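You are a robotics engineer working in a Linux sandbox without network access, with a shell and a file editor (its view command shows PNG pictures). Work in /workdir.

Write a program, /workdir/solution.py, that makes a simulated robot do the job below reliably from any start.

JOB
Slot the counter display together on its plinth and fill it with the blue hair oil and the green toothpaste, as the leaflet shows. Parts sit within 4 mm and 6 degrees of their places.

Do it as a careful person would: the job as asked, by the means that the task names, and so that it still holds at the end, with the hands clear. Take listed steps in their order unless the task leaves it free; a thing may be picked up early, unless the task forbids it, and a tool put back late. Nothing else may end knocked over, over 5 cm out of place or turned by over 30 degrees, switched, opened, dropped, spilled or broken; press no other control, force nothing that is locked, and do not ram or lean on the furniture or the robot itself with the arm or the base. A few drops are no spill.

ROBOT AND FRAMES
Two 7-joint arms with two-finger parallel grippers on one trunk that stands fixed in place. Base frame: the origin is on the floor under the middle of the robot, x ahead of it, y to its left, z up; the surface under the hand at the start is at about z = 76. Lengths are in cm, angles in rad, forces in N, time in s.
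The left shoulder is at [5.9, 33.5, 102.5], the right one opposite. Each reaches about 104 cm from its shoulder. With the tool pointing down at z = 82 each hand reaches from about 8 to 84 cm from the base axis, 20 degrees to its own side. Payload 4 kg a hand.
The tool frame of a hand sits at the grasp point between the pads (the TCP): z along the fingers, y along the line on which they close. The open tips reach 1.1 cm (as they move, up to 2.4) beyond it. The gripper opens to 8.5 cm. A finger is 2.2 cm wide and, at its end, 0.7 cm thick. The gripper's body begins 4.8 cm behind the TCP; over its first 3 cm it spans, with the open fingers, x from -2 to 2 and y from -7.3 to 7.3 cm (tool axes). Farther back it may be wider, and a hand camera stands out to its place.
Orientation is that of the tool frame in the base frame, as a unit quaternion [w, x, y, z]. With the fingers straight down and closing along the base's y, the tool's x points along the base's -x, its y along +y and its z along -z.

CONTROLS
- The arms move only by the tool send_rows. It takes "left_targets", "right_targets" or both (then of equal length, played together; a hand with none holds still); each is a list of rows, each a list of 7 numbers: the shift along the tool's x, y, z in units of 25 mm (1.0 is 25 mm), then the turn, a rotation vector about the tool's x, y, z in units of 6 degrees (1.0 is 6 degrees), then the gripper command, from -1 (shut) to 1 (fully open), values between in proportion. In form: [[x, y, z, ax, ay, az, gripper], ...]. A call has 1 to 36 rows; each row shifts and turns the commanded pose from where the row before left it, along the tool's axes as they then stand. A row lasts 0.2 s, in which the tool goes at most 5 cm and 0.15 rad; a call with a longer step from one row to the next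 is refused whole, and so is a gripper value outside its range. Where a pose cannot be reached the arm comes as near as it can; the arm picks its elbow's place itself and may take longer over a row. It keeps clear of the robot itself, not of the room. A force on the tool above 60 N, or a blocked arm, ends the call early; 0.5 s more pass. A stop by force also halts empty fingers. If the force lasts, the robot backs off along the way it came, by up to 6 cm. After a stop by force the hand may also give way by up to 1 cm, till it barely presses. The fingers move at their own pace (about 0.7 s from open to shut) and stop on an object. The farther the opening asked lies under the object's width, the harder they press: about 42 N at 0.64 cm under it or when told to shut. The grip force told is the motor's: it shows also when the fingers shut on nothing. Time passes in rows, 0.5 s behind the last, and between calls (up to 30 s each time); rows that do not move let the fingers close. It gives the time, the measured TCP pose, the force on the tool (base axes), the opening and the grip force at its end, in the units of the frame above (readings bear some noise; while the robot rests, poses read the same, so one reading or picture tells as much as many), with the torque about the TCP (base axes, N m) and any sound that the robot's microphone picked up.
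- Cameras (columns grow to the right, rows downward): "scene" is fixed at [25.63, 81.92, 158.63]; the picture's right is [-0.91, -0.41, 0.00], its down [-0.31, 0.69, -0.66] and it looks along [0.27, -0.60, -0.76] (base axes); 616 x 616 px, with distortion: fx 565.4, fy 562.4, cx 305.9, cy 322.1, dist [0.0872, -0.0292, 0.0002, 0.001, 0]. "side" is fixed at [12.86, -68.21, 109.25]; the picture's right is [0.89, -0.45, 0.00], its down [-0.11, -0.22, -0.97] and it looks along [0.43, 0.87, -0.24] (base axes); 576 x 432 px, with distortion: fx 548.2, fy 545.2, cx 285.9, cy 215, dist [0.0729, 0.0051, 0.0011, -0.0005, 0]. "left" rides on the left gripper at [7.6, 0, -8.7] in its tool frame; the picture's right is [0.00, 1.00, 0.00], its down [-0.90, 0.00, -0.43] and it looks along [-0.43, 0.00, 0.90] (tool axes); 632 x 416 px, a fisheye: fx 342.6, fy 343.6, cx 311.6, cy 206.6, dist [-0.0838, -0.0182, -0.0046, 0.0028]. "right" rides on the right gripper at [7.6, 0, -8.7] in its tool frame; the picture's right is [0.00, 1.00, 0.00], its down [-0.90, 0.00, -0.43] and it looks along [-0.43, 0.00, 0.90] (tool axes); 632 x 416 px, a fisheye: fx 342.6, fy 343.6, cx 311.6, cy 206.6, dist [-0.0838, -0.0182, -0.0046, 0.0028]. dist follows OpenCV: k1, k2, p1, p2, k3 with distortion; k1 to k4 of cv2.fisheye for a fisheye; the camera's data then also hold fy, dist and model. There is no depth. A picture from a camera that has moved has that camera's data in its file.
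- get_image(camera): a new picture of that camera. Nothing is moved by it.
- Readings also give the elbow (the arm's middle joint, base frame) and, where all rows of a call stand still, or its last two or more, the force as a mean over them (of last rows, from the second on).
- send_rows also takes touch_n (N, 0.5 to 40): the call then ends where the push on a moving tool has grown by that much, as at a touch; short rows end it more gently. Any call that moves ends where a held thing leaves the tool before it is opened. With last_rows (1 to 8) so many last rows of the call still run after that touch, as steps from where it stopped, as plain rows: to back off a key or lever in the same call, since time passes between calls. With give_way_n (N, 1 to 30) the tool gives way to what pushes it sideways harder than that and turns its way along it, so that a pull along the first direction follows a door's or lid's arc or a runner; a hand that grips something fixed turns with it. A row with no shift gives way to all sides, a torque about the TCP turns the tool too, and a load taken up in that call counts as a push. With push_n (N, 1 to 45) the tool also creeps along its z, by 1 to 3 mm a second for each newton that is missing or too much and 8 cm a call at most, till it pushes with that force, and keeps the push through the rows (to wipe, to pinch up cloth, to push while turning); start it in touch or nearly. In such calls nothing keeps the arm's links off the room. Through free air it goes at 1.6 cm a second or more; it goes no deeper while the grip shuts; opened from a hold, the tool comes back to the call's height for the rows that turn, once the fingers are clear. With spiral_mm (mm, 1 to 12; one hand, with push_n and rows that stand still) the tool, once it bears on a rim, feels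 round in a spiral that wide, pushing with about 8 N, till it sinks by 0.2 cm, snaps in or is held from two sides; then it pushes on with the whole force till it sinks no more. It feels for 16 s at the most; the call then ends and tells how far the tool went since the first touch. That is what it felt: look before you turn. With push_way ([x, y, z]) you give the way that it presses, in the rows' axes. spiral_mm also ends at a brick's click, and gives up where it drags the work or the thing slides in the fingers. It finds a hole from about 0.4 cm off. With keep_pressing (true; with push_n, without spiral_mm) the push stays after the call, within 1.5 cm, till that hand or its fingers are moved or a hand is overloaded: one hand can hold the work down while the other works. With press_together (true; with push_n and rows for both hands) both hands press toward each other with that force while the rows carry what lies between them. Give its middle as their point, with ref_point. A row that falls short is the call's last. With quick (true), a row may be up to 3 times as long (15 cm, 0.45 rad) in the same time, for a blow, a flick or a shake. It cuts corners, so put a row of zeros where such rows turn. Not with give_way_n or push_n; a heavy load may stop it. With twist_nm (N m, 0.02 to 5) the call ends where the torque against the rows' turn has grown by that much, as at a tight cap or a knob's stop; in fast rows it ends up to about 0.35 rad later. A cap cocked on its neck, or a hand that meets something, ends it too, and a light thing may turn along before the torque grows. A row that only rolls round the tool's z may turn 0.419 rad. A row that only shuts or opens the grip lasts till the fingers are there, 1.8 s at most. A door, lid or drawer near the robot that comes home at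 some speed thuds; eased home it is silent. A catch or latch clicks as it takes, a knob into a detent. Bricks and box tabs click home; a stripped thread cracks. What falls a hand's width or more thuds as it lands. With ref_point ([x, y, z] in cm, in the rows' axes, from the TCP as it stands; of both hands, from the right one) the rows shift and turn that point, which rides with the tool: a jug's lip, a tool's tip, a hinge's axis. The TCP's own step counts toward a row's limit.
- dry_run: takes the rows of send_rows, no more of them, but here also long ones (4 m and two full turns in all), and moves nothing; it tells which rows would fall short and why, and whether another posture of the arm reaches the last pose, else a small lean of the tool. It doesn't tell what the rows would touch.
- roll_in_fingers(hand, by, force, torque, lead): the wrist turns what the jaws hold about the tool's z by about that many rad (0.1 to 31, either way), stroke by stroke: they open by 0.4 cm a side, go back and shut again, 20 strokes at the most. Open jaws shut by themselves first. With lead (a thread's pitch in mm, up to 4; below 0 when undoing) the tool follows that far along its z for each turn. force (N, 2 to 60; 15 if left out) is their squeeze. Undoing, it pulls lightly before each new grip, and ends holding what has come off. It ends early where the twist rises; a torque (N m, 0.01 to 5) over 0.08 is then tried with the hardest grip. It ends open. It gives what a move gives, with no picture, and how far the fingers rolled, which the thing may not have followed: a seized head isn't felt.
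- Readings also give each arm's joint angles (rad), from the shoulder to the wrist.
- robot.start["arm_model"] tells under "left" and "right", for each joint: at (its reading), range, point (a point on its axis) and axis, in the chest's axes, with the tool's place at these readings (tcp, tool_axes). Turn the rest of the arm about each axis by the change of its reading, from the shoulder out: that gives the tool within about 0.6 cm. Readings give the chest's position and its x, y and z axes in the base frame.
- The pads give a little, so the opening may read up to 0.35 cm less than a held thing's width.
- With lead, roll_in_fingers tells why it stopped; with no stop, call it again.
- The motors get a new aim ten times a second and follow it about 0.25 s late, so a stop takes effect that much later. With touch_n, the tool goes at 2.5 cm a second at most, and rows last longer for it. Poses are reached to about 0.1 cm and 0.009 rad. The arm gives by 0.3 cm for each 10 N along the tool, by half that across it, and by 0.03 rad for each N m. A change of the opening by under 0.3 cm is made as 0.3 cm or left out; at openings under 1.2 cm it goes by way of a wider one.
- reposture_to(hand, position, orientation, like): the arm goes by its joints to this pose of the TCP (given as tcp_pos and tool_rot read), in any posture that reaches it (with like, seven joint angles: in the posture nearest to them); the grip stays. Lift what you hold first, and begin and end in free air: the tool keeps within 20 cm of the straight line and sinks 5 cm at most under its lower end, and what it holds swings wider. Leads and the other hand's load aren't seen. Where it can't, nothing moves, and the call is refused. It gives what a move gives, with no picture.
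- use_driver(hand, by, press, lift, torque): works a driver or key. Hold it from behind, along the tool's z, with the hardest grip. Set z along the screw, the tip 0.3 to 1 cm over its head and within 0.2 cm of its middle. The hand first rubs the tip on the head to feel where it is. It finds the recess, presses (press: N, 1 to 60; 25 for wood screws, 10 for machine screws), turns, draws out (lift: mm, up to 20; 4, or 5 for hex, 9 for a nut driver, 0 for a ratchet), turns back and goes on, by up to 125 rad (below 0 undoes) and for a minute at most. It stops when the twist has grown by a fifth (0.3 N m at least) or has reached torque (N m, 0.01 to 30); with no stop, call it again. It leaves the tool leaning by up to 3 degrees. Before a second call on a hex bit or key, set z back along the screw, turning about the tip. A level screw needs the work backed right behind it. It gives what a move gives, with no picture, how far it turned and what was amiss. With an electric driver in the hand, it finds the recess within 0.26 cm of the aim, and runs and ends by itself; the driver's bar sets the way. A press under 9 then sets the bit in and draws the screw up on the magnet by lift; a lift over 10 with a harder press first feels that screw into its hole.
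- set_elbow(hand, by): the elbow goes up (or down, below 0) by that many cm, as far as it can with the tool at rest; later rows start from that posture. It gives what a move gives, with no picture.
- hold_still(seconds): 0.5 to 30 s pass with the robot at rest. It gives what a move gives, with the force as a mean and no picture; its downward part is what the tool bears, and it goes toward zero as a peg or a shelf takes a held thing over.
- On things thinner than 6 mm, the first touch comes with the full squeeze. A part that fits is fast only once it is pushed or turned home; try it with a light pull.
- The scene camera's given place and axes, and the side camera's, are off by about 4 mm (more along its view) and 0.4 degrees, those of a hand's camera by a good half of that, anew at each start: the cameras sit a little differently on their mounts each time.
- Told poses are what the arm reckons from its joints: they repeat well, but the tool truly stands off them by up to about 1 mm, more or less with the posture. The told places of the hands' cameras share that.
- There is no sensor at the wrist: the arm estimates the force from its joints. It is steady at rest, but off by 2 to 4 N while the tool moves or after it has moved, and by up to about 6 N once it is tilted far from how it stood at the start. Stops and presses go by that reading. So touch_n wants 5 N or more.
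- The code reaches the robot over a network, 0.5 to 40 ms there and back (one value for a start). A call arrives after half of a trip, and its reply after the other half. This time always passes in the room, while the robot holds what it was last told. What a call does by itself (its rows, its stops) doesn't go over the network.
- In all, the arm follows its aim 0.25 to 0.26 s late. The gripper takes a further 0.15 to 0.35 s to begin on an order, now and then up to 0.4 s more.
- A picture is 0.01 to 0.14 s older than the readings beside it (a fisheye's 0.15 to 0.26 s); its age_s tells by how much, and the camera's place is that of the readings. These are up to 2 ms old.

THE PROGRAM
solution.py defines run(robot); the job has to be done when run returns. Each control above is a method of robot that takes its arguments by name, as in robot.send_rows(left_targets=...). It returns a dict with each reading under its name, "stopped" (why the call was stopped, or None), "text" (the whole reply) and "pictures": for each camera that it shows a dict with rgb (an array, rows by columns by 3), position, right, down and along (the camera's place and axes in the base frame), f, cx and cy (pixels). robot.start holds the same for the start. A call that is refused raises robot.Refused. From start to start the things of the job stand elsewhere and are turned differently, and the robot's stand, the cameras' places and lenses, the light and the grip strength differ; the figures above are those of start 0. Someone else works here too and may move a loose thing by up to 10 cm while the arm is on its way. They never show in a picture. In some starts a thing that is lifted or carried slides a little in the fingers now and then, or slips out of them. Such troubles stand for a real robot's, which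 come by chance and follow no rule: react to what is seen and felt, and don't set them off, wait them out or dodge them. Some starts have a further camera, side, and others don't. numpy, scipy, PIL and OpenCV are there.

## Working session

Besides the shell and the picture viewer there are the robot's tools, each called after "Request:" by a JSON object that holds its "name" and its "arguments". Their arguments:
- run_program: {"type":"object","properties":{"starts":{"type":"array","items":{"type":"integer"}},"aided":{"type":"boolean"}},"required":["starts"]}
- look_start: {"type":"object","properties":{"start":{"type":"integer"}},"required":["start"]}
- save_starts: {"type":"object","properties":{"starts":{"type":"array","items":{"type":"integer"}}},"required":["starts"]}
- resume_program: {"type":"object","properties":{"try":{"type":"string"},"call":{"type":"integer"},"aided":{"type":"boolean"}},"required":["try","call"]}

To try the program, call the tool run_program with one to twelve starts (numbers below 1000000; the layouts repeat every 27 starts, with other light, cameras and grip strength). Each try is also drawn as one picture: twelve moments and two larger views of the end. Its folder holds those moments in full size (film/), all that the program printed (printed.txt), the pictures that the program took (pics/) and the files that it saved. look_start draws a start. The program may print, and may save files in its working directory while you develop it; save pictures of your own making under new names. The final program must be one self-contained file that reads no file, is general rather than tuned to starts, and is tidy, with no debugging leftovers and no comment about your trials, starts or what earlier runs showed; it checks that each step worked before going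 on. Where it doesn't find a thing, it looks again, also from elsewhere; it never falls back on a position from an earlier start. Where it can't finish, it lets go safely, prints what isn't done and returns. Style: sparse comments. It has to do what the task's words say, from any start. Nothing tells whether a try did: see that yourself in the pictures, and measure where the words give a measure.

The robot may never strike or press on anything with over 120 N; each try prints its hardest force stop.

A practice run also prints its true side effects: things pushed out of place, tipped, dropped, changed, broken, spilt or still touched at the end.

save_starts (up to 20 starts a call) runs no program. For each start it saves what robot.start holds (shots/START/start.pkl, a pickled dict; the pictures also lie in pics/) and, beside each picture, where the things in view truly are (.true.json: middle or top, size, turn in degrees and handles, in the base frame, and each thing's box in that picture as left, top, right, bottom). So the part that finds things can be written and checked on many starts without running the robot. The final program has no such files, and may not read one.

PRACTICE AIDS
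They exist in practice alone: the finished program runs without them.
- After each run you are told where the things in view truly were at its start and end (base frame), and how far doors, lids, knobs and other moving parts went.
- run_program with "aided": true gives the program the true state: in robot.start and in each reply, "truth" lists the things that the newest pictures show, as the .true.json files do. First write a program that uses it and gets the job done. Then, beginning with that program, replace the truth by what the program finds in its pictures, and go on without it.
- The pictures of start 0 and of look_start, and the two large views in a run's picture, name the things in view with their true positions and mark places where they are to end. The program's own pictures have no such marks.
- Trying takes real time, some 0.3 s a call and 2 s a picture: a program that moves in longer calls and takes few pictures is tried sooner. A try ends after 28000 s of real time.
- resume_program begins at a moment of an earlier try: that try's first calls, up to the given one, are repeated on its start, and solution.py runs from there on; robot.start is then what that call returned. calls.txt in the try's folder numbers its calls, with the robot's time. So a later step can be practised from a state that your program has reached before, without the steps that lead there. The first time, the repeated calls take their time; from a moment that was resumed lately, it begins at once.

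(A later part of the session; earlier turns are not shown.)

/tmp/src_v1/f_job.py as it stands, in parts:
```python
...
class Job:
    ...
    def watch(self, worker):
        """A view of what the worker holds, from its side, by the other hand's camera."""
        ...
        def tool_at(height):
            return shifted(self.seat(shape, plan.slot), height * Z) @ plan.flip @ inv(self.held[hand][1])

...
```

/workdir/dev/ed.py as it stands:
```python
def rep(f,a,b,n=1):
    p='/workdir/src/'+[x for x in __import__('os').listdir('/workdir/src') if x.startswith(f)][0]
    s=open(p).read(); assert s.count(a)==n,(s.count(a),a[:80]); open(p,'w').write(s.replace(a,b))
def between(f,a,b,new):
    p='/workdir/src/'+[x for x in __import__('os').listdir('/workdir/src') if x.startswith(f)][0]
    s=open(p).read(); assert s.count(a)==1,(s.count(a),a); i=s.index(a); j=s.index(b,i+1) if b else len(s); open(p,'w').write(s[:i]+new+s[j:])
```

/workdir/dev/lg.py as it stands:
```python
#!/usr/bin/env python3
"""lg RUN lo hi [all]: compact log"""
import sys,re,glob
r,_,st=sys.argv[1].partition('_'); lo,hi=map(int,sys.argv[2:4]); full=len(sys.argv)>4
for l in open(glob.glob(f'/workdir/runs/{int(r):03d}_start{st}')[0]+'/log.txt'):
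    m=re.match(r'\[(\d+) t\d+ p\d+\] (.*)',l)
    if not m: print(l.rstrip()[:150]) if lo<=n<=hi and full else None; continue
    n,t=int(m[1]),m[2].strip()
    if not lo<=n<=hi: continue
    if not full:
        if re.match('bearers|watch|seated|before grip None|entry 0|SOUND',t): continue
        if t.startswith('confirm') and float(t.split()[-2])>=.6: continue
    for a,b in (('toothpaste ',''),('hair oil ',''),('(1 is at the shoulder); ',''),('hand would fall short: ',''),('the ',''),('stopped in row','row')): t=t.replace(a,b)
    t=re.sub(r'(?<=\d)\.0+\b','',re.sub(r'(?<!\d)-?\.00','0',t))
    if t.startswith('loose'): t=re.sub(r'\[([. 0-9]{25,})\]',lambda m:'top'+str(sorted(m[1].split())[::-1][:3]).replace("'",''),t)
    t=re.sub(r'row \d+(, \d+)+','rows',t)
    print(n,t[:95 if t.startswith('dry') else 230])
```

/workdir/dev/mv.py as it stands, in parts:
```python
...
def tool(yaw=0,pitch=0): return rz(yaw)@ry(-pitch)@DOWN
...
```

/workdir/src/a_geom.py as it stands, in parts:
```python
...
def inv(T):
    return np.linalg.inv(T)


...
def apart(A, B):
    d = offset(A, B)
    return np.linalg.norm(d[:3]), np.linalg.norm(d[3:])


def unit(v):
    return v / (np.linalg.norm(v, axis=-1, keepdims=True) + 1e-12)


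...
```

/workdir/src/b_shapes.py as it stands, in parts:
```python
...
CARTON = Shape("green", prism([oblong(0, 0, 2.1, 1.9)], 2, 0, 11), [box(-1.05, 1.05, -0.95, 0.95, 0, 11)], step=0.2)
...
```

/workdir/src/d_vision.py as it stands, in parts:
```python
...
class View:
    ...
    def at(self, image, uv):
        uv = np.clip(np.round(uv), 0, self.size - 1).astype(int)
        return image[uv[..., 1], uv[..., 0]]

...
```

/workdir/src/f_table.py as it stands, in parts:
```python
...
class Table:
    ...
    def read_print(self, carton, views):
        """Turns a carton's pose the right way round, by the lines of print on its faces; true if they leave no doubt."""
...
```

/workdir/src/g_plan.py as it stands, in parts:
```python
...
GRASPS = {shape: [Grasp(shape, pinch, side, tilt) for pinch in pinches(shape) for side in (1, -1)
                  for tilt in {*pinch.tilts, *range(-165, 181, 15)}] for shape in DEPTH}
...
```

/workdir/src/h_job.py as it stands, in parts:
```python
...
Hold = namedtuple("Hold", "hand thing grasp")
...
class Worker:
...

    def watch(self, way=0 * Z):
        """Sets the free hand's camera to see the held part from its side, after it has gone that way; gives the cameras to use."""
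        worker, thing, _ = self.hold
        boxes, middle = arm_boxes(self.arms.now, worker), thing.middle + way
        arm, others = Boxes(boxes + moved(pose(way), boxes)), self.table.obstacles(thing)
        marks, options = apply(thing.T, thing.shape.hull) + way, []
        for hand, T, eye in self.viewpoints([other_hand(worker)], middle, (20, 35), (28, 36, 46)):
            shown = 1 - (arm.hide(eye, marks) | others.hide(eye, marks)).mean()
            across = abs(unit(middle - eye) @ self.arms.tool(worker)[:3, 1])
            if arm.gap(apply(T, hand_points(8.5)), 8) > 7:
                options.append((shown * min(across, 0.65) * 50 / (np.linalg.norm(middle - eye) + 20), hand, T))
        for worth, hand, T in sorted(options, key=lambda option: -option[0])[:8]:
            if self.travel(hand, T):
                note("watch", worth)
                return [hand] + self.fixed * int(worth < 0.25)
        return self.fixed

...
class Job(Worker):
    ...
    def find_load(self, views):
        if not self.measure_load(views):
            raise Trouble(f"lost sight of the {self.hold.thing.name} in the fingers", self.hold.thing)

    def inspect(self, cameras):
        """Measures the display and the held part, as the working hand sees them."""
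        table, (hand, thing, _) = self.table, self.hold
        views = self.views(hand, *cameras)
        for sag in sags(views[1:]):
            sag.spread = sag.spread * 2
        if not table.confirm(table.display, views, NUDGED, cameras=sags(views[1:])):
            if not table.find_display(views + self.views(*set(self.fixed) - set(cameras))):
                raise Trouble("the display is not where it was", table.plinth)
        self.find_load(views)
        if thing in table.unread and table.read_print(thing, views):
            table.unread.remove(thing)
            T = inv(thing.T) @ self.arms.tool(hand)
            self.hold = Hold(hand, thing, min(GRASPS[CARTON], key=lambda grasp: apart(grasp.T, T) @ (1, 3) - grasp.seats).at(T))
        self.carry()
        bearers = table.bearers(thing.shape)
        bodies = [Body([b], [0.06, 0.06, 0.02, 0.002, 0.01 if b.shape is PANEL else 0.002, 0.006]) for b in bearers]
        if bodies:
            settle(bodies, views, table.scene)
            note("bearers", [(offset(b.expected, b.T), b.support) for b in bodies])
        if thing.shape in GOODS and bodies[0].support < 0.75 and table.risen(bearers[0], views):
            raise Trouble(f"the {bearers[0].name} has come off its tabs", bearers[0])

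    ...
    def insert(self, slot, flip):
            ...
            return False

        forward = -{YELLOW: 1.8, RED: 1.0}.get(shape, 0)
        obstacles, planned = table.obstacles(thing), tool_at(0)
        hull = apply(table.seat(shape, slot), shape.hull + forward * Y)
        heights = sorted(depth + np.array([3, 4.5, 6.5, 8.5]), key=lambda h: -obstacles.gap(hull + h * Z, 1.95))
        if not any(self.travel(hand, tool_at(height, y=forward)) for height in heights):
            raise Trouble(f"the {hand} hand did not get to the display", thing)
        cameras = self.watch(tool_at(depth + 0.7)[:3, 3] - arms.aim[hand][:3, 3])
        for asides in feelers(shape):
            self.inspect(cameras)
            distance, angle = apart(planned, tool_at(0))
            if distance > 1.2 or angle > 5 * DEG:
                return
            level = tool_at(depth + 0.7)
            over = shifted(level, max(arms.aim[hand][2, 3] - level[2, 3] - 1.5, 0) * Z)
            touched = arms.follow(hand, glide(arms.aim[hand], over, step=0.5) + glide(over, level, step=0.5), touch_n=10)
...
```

Request:
{"name": "run_program", "arguments": {"starts": [135,138,141,144,147,150], "aided": true}}

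```text
start 135: the program ran to its end; ended at 1635 s after 1012 calls; force stops 0; side effects: none; picture: runs/031_start135/film.png
truly, at the start (base frame, cm): display plinth middle [48.3, 18.1, 77.1], turned 161.0 degrees; blue side panel middle [54.1, 48.0, 84.8], turned -102.0 degrees; blue side panel middle [52.4, 40.2, 84.8], turned -102.0 degrees; red shelf middle [41.9, -12.6, 77.8], turned -82.0 degrees; yellow shelf middle [49.4, -11.5, 77.8], turned -82.0 degrees; header card middle [36.5, 47.8, 80.2], turned -96.0 degrees; blue hair oil bottle middle [62.2, -2.2, 81.8], turned -101.0 degrees; green toothpaste carton middle [68.1, -3.4, 82.1], turned -101.0 degrees; blue hair oil bottle middle [61.3, -6.9, 81.8], turned -101.0 degrees; green toothpaste carton middle [67.2, -8.1, 82.1], turned -101.0 degrees; blue hair oil bottle middle [60.4, -11.6, 81.8], turned -101.0 degrees; green toothpaste carton middle [66.3, -12.8, 82.1], turned -101.0 degrees; blue hair oil bottle middle [59.4, -16.4, 81.8], turned -101.0 degrees; green toothpaste carton middle [65.3, -17.5, 82.1], turned -101.0 degrees; blue hair oil bottle middle [58.5, -21.1, 81.8], turned -101.0 degrees; green toothpaste carton middle [64.4, -22.2, 82.1], turned -101.0 degrees
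truly, at the end (base frame, cm): display plinth middle [48.3, 18.1, 77.1], turned 161.0 degrees; blue side panel middle [58.5, 14.6, 84.8], turned -19.0 degrees; blue side panel middle [38.0, 21.5, 84.8], turned -19.0 degrees; red shelf middle [47.2, 14.9, 81.4], turned -19.0 degrees; yellow shelf middle [48.8, 19.6, 83.4], turned -19.0 degrees; header card middle [49.9, 22.9, 92.8], turned 161.0 degrees; blue hair oil bottle middle [54.5, 12.5, 83.4], turned -19.0 degrees; green toothpaste carton middle [56.1, 17.1, 83.7], turned -19.0 degrees; blue hair oil bottle middle [50.8, 13.7, 83.4], turned -19.0 degrees; green toothpaste carton middle [52.4, 18.4, 83.7], turned 161.0 degrees; blue hair oil bottle middle [47.2, 14.9, 83.4], turned -19.0 degrees; green toothpaste carton middle [48.9, 19.7, 83.7], turned -19.0 degrees; blue hair oil bottle middle [43.6, 16.0, 83.4], turned -19.0 degrees; green toothpaste carton middle [45.3, 20.9, 83.7], turned -19.0 degrees; blue hair oil bottle middle [40.0, 17.3, 83.4], turned -19.0 degrees; green toothpaste carton middle [41.6, 22.0, 83.7], turned 160.0 degrees
292: the toothpaste carton slipped out of the fingers
484: the toothpaste carton slipped out of the fingers
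542: the toothpaste carton slipped out of the fingers
646: the hair oil bottle is not where it was
833: the hair oil bottle slipped out of the fingers
placed 15 worst [.19 180.00]

start 138: the program ran to its end; ended at 1119 s after 694 calls; force stops 0; side effects: none; picture: runs/031_start138/film.png
truly, at the start (base frame, cm): display plinth middle [48.0, 20.2, 77.1], turned -83.0 degrees; blue side panel middle [48.9, 49.7, 84.8], turned -106.0 degrees; blue side panel middle [46.7, 42.0, 84.8], turned -106.0 degrees; red shelf middle [39.2, -12.4, 77.8], turned -90.0 degrees; yellow shelf middle [46.8, -12.5, 77.8], turned -90.0 degrees; header card middle [32.3, 42.5, 80.2], turned -73.0 degrees; blue hair oil bottle middle [56.9, -1.7, 81.8], turned -91.0 degrees; green toothpaste carton middle [62.9, -1.8, 82.1], turned -91.0 degrees; blue hair oil bottle middle [56.8, -6.5, 81.8], turned -91.0 degrees; green toothpaste carton middle [62.8, -6.6, 82.1], turned -91.0 degrees; blue hair oil bottle middle [56.8, -11.3, 81.8], turned -91.0 degrees; green toothpaste carton middle [62.8, -11.4, 82.1], turned -91.0 degrees; blue hair oil bottle middle [56.7, -16.1, 81.8], turned -91.0 degrees; green toothpaste carton middle [62.7, -16.2, 82.1], turned -91.0 degrees; blue hair oil bottle middle [56.7, -20.9, 81.8], turned -91.0 degrees; green toothpaste carton middle [62.7, -21.0, 82.1], turned -91.0 degrees
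truly, at the end (base frame, cm): 
68: the side panel slipped out of the fingers
225: the yellow shelf slipped out of the fingers
319: the red shelf slipped out of the fingers
401: the toothpaste carton slipped out of the fingers
503: the toothpaste carton slipped out of the fingers
625: the toothpaste carton slipped out of the fingers
EXC , in <lambda>
    self.hold = Hold(hand, thing, min(GRASPS[CARTON], key=lambda grasp: apart(grasp.T, T) @ (1, 3) - grasp.seats).at(T))
                                                                        ~~~~~~~~~~~~~~~~~~^~~~~~~~
TypeError: unsupported operand type(s) for @: 'tuple' and 'tuple'

Stopped: unsupported operand type(s) for @: 'tuple' and 'tuple'. Not in place: toothpaste carton, toothpaste carton, toothpaste carton, hair oil bottle, hair oil bottle, hair oil bottle, hair oil bottle, hair oil bottle, header card.
placed 6 worst [.20 .00]

start 141: the program ran to its end; ended at 672 s after 399 calls; force stops 0; side effects: none; picture: runs/031_start141/film.png
truly, at the start (base frame, cm): display plinth middle [41.1, 25.1, 77.1], turned -12.0 degrees; blue side panel middle [49.0, 52.8, 84.8], turned -97.0 degrees; blue side panel middle [48.1, 44.9, 84.8], turned -97.0 degrees; red shelf middle [38.1, -1.0, 77.8], turned -92.0 degrees; yellow shelf middle [45.7, -1.3, 77.8], turned -92.0 degrees; header card middle [32.9, 50.3, 80.2], turned -75.0 degrees; blue hair oil bottle middle [54.5, 4.6, 81.8], turned -87.0 degrees; green toothpaste carton middle [60.5, 4.9, 82.1], turned -87.0 degrees; blue hair oil bottle middle [54.8, -0.2, 81.8], turned -87.0 degrees; green toothpaste carton middle [60.8, 0.2, 82.1], turned -87.0 degrees; blue hair oil bottle middle [55.1, -5.0, 81.8], turned -87.0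 degrees; green toothpaste carton middle [61.0, -4.6, 82.1], turned -87.0 degrees; blue hair oil bottle middle [55.3, -9.8, 81.8], turned -87.0 degrees; green toothpaste carton middle [61.3, -9.4, 82.1], turned -87.0 degrees; blue hair oil bottle middle [55.6, -14.6, 81.8], turned -87.0 degrees; green toothpaste carton middle [61.6, -14.2, 82.1], turned -87.0 degrees
truly, at the end (base frame, cm): display plinth middle [41.1, 25.1, 77.1], turned -12.0 degrees; blue side panel middle [51.6, 22.9, 84.8], turned -12.0 degrees; blue side panel middle [30.5, 27.3, 84.8], turned -12.0 degrees; red shelf middle [40.3, 21.8, 81.4], turned -12.0 degrees; yellow shelf middle [41.4, 26.7, 83.4], turned -12.0 degrees; header card middle [32.9, 50.3, 80.2], turned -75.0 degrees; blue hair oil bottle middle [54.5, 4.6, 81.8], turned -87.0 degrees; green toothpaste carton middle [46.6, 36.8, 81.5], turned -11.0 degrees; blue hair oil bottle middle [54.8, -0.2, 81.8], turned -87.0 degrees; green toothpaste carton middle [60.8, 0.2, 82.1], turned -87.0 degrees; blue hair oil bottle middle [55.1, -5.0, 81.8], turned -87.0 degrees; green toothpaste carton middle [61.0, -4.6, 82.1], turned -87.0 degrees; blue hair oil bottle middle [55.3, -9.8, 81.8], turned -87.0 degrees; green toothpaste carton middle [61.3, -9.4, 82.1], turned -87.0 degrees; blue hair oil bottle middle [55.6, -14.6, 81.8], turned -87.0 degrees; green toothpaste carton middle [61.6, -14.2, 82.1], turned -87.0 degrees
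145: the yellow shelf slipped out of the fingers
310: the toothpaste carton slipped out of the fingers
EXC , in <lambda>
    self.hold = Hold(hand, thing, min(GRASPS[CARTON], key=lambda grasp: apart(grasp.T, T) @ (1, 3) - grasp.seats).at(T))
                                                                        ~~~~~~~~~~~~~~~~~~^~~~~~~~
TypeError: unsupported operand type(s) for @: 'tuple' and 'tuple'

Stopped: unsupported operand type(s) for @: 'tuple' and 'tuple'. Not in place: toothpaste carton, toothpaste carton, toothpaste carton, toothpaste carton, toothpaste carton, hair oil bottle, hair oil bottle, hair oil bottle, hair oil bottle, hair oil bottle, header card.
placed 4 worst [.11 .00]

start 144: the program ran to its end; ended at 1632 s after 1020 calls; force stops 0; side effects: none; picture: runs/031_start144/film.png
truly, at the start (base frame, cm): display plinth middle [57.2, 20.8, 77.1], turned -80.0 degrees; blue side panel middle [60.4, 51.0, 84.8], turned -74.0 degrees; blue side panel middle [62.5, 43.3, 84.8], turned -74.0 degrees; red shelf middle [51.0, -8.7, 77.8], turned -94.0 degrees; yellow shelf middle [58.6, -9.2, 77.8], turned -94.0 degrees; header card middle [45.6, 49.5, 80.2], turned -80.0 degrees; blue hair oil bottle middle [66.7, -0.6, 81.8], turned -85.0 degrees; green toothpaste carton middle [72.7, -0.1, 82.1], turned -85.0 degrees; blue hair oil bottle middle [67.2, -5.4, 81.8], turned -85.0 degrees; green toothpaste carton middle [73.1, -4.9, 82.1], turned -85.0 degrees; blue hair oil bottle middle [67.6, -10.2, 81.8], turned -85.0 degrees; green toothpaste carton middle [73.6, -9.6, 82.1], turned -85.0 degrees; blue hair oil bottle middle [68.1, -15.0, 81.8], turned -85.0 degrees; green toothpaste carton middle [74.0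, -14.4, 82.1], turned -85.0 degrees; blue hair oil bottle middle [68.5, -19.8, 81.8], turned -85.0 degrees; green toothpaste carton middle [74.5, -19.2, 82.1], turned -85.0 degrees
truly, at the end (base frame, cm): display plinth middle [57.2, 20.8, 77.1], turned -80.0 degrees; blue side panel middle [55.2, 31.4, 84.8], turned -80.0 degrees; blue side panel middle [59.0, 10.1, 84.8], turned -80.0 degrees; red shelf middle [53.8, 20.3, 81.4], turned -80.0 degrees; yellow shelf middle [58.7, 21.1, 83.4], turned -80.0 degrees; header card middle [62.1, 21.6, 92.8], turned -80.0 degrees; blue hair oil bottle middle [52.5, 27.7, 83.4], turned -80.0 degrees; green toothpaste carton middle [57.4, 28.5, 83.7], turned -80.0 degrees; blue hair oil bottle middle [53.2, 23.9, 83.4], turned -80.0 degrees; green toothpaste carton middle [58.1, 24.9, 83.7], turned -80.0 degrees; blue hair oil bottle middle [53.9, 20.2, 83.4], turned -79.0 degrees; green toothpaste carton middle [58.7, 21.0, 83.7], turned -80.0 degrees; blue hair oil bottle middle [54.6, 16.5, 83.4], turned -80.0 degrees; green toothpaste carton middle [59.4, 17.3, 83.7], turned -80.0 degrees; blue hair oil bottle middle [55.2, 12.8, 83.4], turned -80.0 degrees; green toothpaste carton middle [60.1, 13.5, 83.7], turned 100.0 degrees
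150: the yellow shelf slipped out of the fingers
193: the yellow shelf slipped out of the fingers
362: the toothpaste carton slipped out of the fingers
451: the toothpaste carton slipped out of the fingers
610: the hands cannot pass the toothpaste carton on
placed 15 worst [.20 180.00]

start 147: the program ran to its end; ended at 1926 s after 1172 calls; force stops 0; side effects: none; picture: runs/031_start147/film.png
truly, at the start (base frame, cm): display plinth middle [54.9, 23.9, 77.1], turned -86.0 degrees; blue side panel middle [52.9, 50.7, 84.8], turned -87.0 degrees; blue side panel middle [53.3, 42.7, 84.8], turned -87.0 degrees; red shelf middle [41.0, -6.7, 77.8], turned -90.0 degrees; yellow shelf middle [48.6, -6.6, 77.8], turned -90.0 degrees; header card middle [36.7, 54.4, 80.2], turned -87.0 degrees; blue hair oil bottle middle [56.8, 2.5, 81.8], turned -92.0 degrees; green toothpaste carton middle [62.8, 2.4, 82.1], turned -92.0 degrees; blue hair oil bottle middle [56.7, -2.3, 81.8], turned -92.0 degrees; green toothpaste carton middle [62.7, -2.4, 82.1], turned -92.0 degrees; blue hair oil bottle middle [56.6, -7.1, 81.8], turned -92.0 degrees; green toothpaste carton middle [62.6, -7.2, 82.1], turned -92.0 degrees; blue hair oil bottle middle [56.5, -11.9, 81.8], turned -92.0 degrees; green toothpaste carton middle [62.5, -12.0, 82.1], turned -92.0 degrees; blue hair oil bottle middle [56.3, -16.7, 81.8], turned -92.0 degrees; green toothpaste carton middle [62.3, -16.8, 82.1], turned -92.0 degrees
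truly, at the end (base frame, cm): display plinth middle [54.9, 23.9, 77.1], turned -86.0 degrees; blue side panel middle [54.1, 34.7, 84.8], turned -86.0 degrees; blue side panel middle [55.5, 13.1, 84.8], turned -86.0 degrees; red shelf middle [51.4, 23.7, 81.4], turned -86.0 degrees; yellow shelf middle [56.5, 24.0, 83.4], turned -86.0 degrees; header card middle [59.8, 24.3, 92.8], turned -86.0 degrees; blue hair oil bottle middle [50.9, 31.4, 83.4], turned -86.0 degrees; green toothpaste carton middle [56.0, 31.7, 83.7], turned -86.0 degrees; blue hair oil bottle middle [51.1, 27.5, 83.4], turned -89.0 degrees; green toothpaste carton middle [56.3, 27.8, 83.7], turned 94.0 degrees; blue hair oil bottle middle [51.4, 23.8, 83.4], turned -86.0 degrees; green toothpaste carton middle [56.6, 23.9, 83.7], turned -86.0 degrees; blue hair oil bottle middle [51.8, 19.9, 83.4], turned -86.0 degrees; green toothpaste carton middle [56.9, 20.3, 83.7], turned -86.0 degrees; blue hair oil bottle middle [52.0, 16.2, 83.4], turned -86.0 degrees; green toothpaste carton middle [57.1, 16.4, 83.7], turned -86.0 degrees
113: the side panel slipped out of the fingers
222: the yellow shelf slipped out of the fingers
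430: the toothpaste carton slipped out of the fingers
470: the toothpaste carton slipped out of the fingers
500: the toothpaste carton is not where it was
569: the fingers did not get hold of the toothpaste carton
588: the fingers did not get hold of the toothpaste carton
740: the toothpaste carton slipped out of the fingers
816: the toothpaste carton slipped out of the fingers
962: the hair oil bottle slipped out of the fingers
placed 15 worst [.20 3.00]

start 150: the program ran to its end; ended at 871 s after 551 calls; force stops 0; side effects: none; picture: runs/031_start150/film.png
truly, at the start (base frame, cm): display plinth middle [58.3, 20.4, 77.1], turned -79.0 degrees; blue side panel middle [57.4, 53.9, 84.8], turned -67.0 degrees; blue side panel middle [60.6, 46.5, 84.8], turned -67.0 degrees; red shelf middle [47.4, -9.6, 77.8], turned -83.0 degrees; yellow shelf middle [54.9, -8.6, 77.8], turned -83.0 degrees; header card middle [41.8, 45.4, 80.2], turned -95.0 degrees; blue hair oil bottle middle [63.8, 1.2, 81.8], turned -88.0 degrees; green toothpaste carton middle [69.8, 1.5, 82.1], turned -88.0 degrees; blue hair oil bottle middle [64.0, -3.6, 81.8], turned -88.0 degrees; green toothpaste carton middle [70.0, -3.3, 82.1], turned -88.0 degrees; blue hair oil bottle middle [64.2, -8.4, 81.8], turned -88.0 degrees; green toothpaste carton middle [70.2, -8.1, 82.1], turned -88.0 degrees; blue hair oil bottle middle [64.4, -13.2, 81.8], turned -88.0 degrees; green toothpaste carton middle [70.4, -12.9, 82.1], turned -88.0 degrees; blue hair oil bottle middle [64.6, -18.0, 81.8], turned -88.0 degrees; green toothpaste carton middle [70.6, -17.7, 82.1], turned -88.0 degrees
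truly, at the end (base frame, cm): display plinth middle [58.4, 20.5, 77.1], turned -79.0 degrees; blue side panel middle [56.2, 31.1, 84.8], turned -79.0 degrees; blue side panel middle [60.5, 9.9, 84.8], turned -79.0 degrees; red shelf middle [55.1, 19.8, 81.4], turned -79.0 degrees; yellow shelf middle [60.1, 20.7, 83.4], turned -78.0 degrees; header card middle [41.8, 45.4, 80.2], turned -95.0 degrees; blue hair oil bottle middle [63.8, 1.2, 81.8], turned -88.0 degrees; green toothpaste carton middle [58.5, 28.1, 83.7], turned -78.0 degrees; blue hair oil bottle middle [64.0, -3.6, 81.8], turned -88.0 degrees; green toothpaste carton middle [60.3, 19.3, 84.7], turned -163.0 degrees; blue hair oil bottle middle [64.2, -8.4, 81.8], turned -88.0 degrees; green toothpaste carton middle [56.9, -6.7, 81.5], turned -79.0 degrees; blue hair oil bottle middle [64.4, -13.2, 81.8], turned -88.0 degrees; green toothpaste carton middle [70.4, -12.9, 82.1], turned -88.0 degrees; blue hair oil bottle middle [64.6, -18.0, 81.8], turned -88.0 degrees; green toothpaste carton middle [70.6, -17.7, 82.1], turned -88.0 degrees
161: the yellow shelf slipped out of the fingers
287: the toothpaste carton slipped out of the fingers
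375: the toothpaste carton slipped out of the fingers
416: the toothpaste carton slipped out of the fingers
EXC , in <lambda>
    self.hold = Hold(hand, thing, min(GRASPS[CARTON], key=lambda grasp: apart(grasp.T, T) @ (1, 3) - grasp.seats).at(T))
                                                                        ~~~~~~~~~~~~~~~~~~^~~~~~~~
TypeError: unsupported operand type(s) for @: 'tuple' and 'tuple'

Stopped: unsupported operand type(s) for @: 'tuple' and 'tuple'. Not in place: toothpaste carton, toothpaste carton, toothpaste carton, toothpaste carton, hair oil bottle, hair oil bottle, hair oil bottle, hair oil bottle, hair oil bottle, header card.
placed 5 worst [.22 1.41]
```

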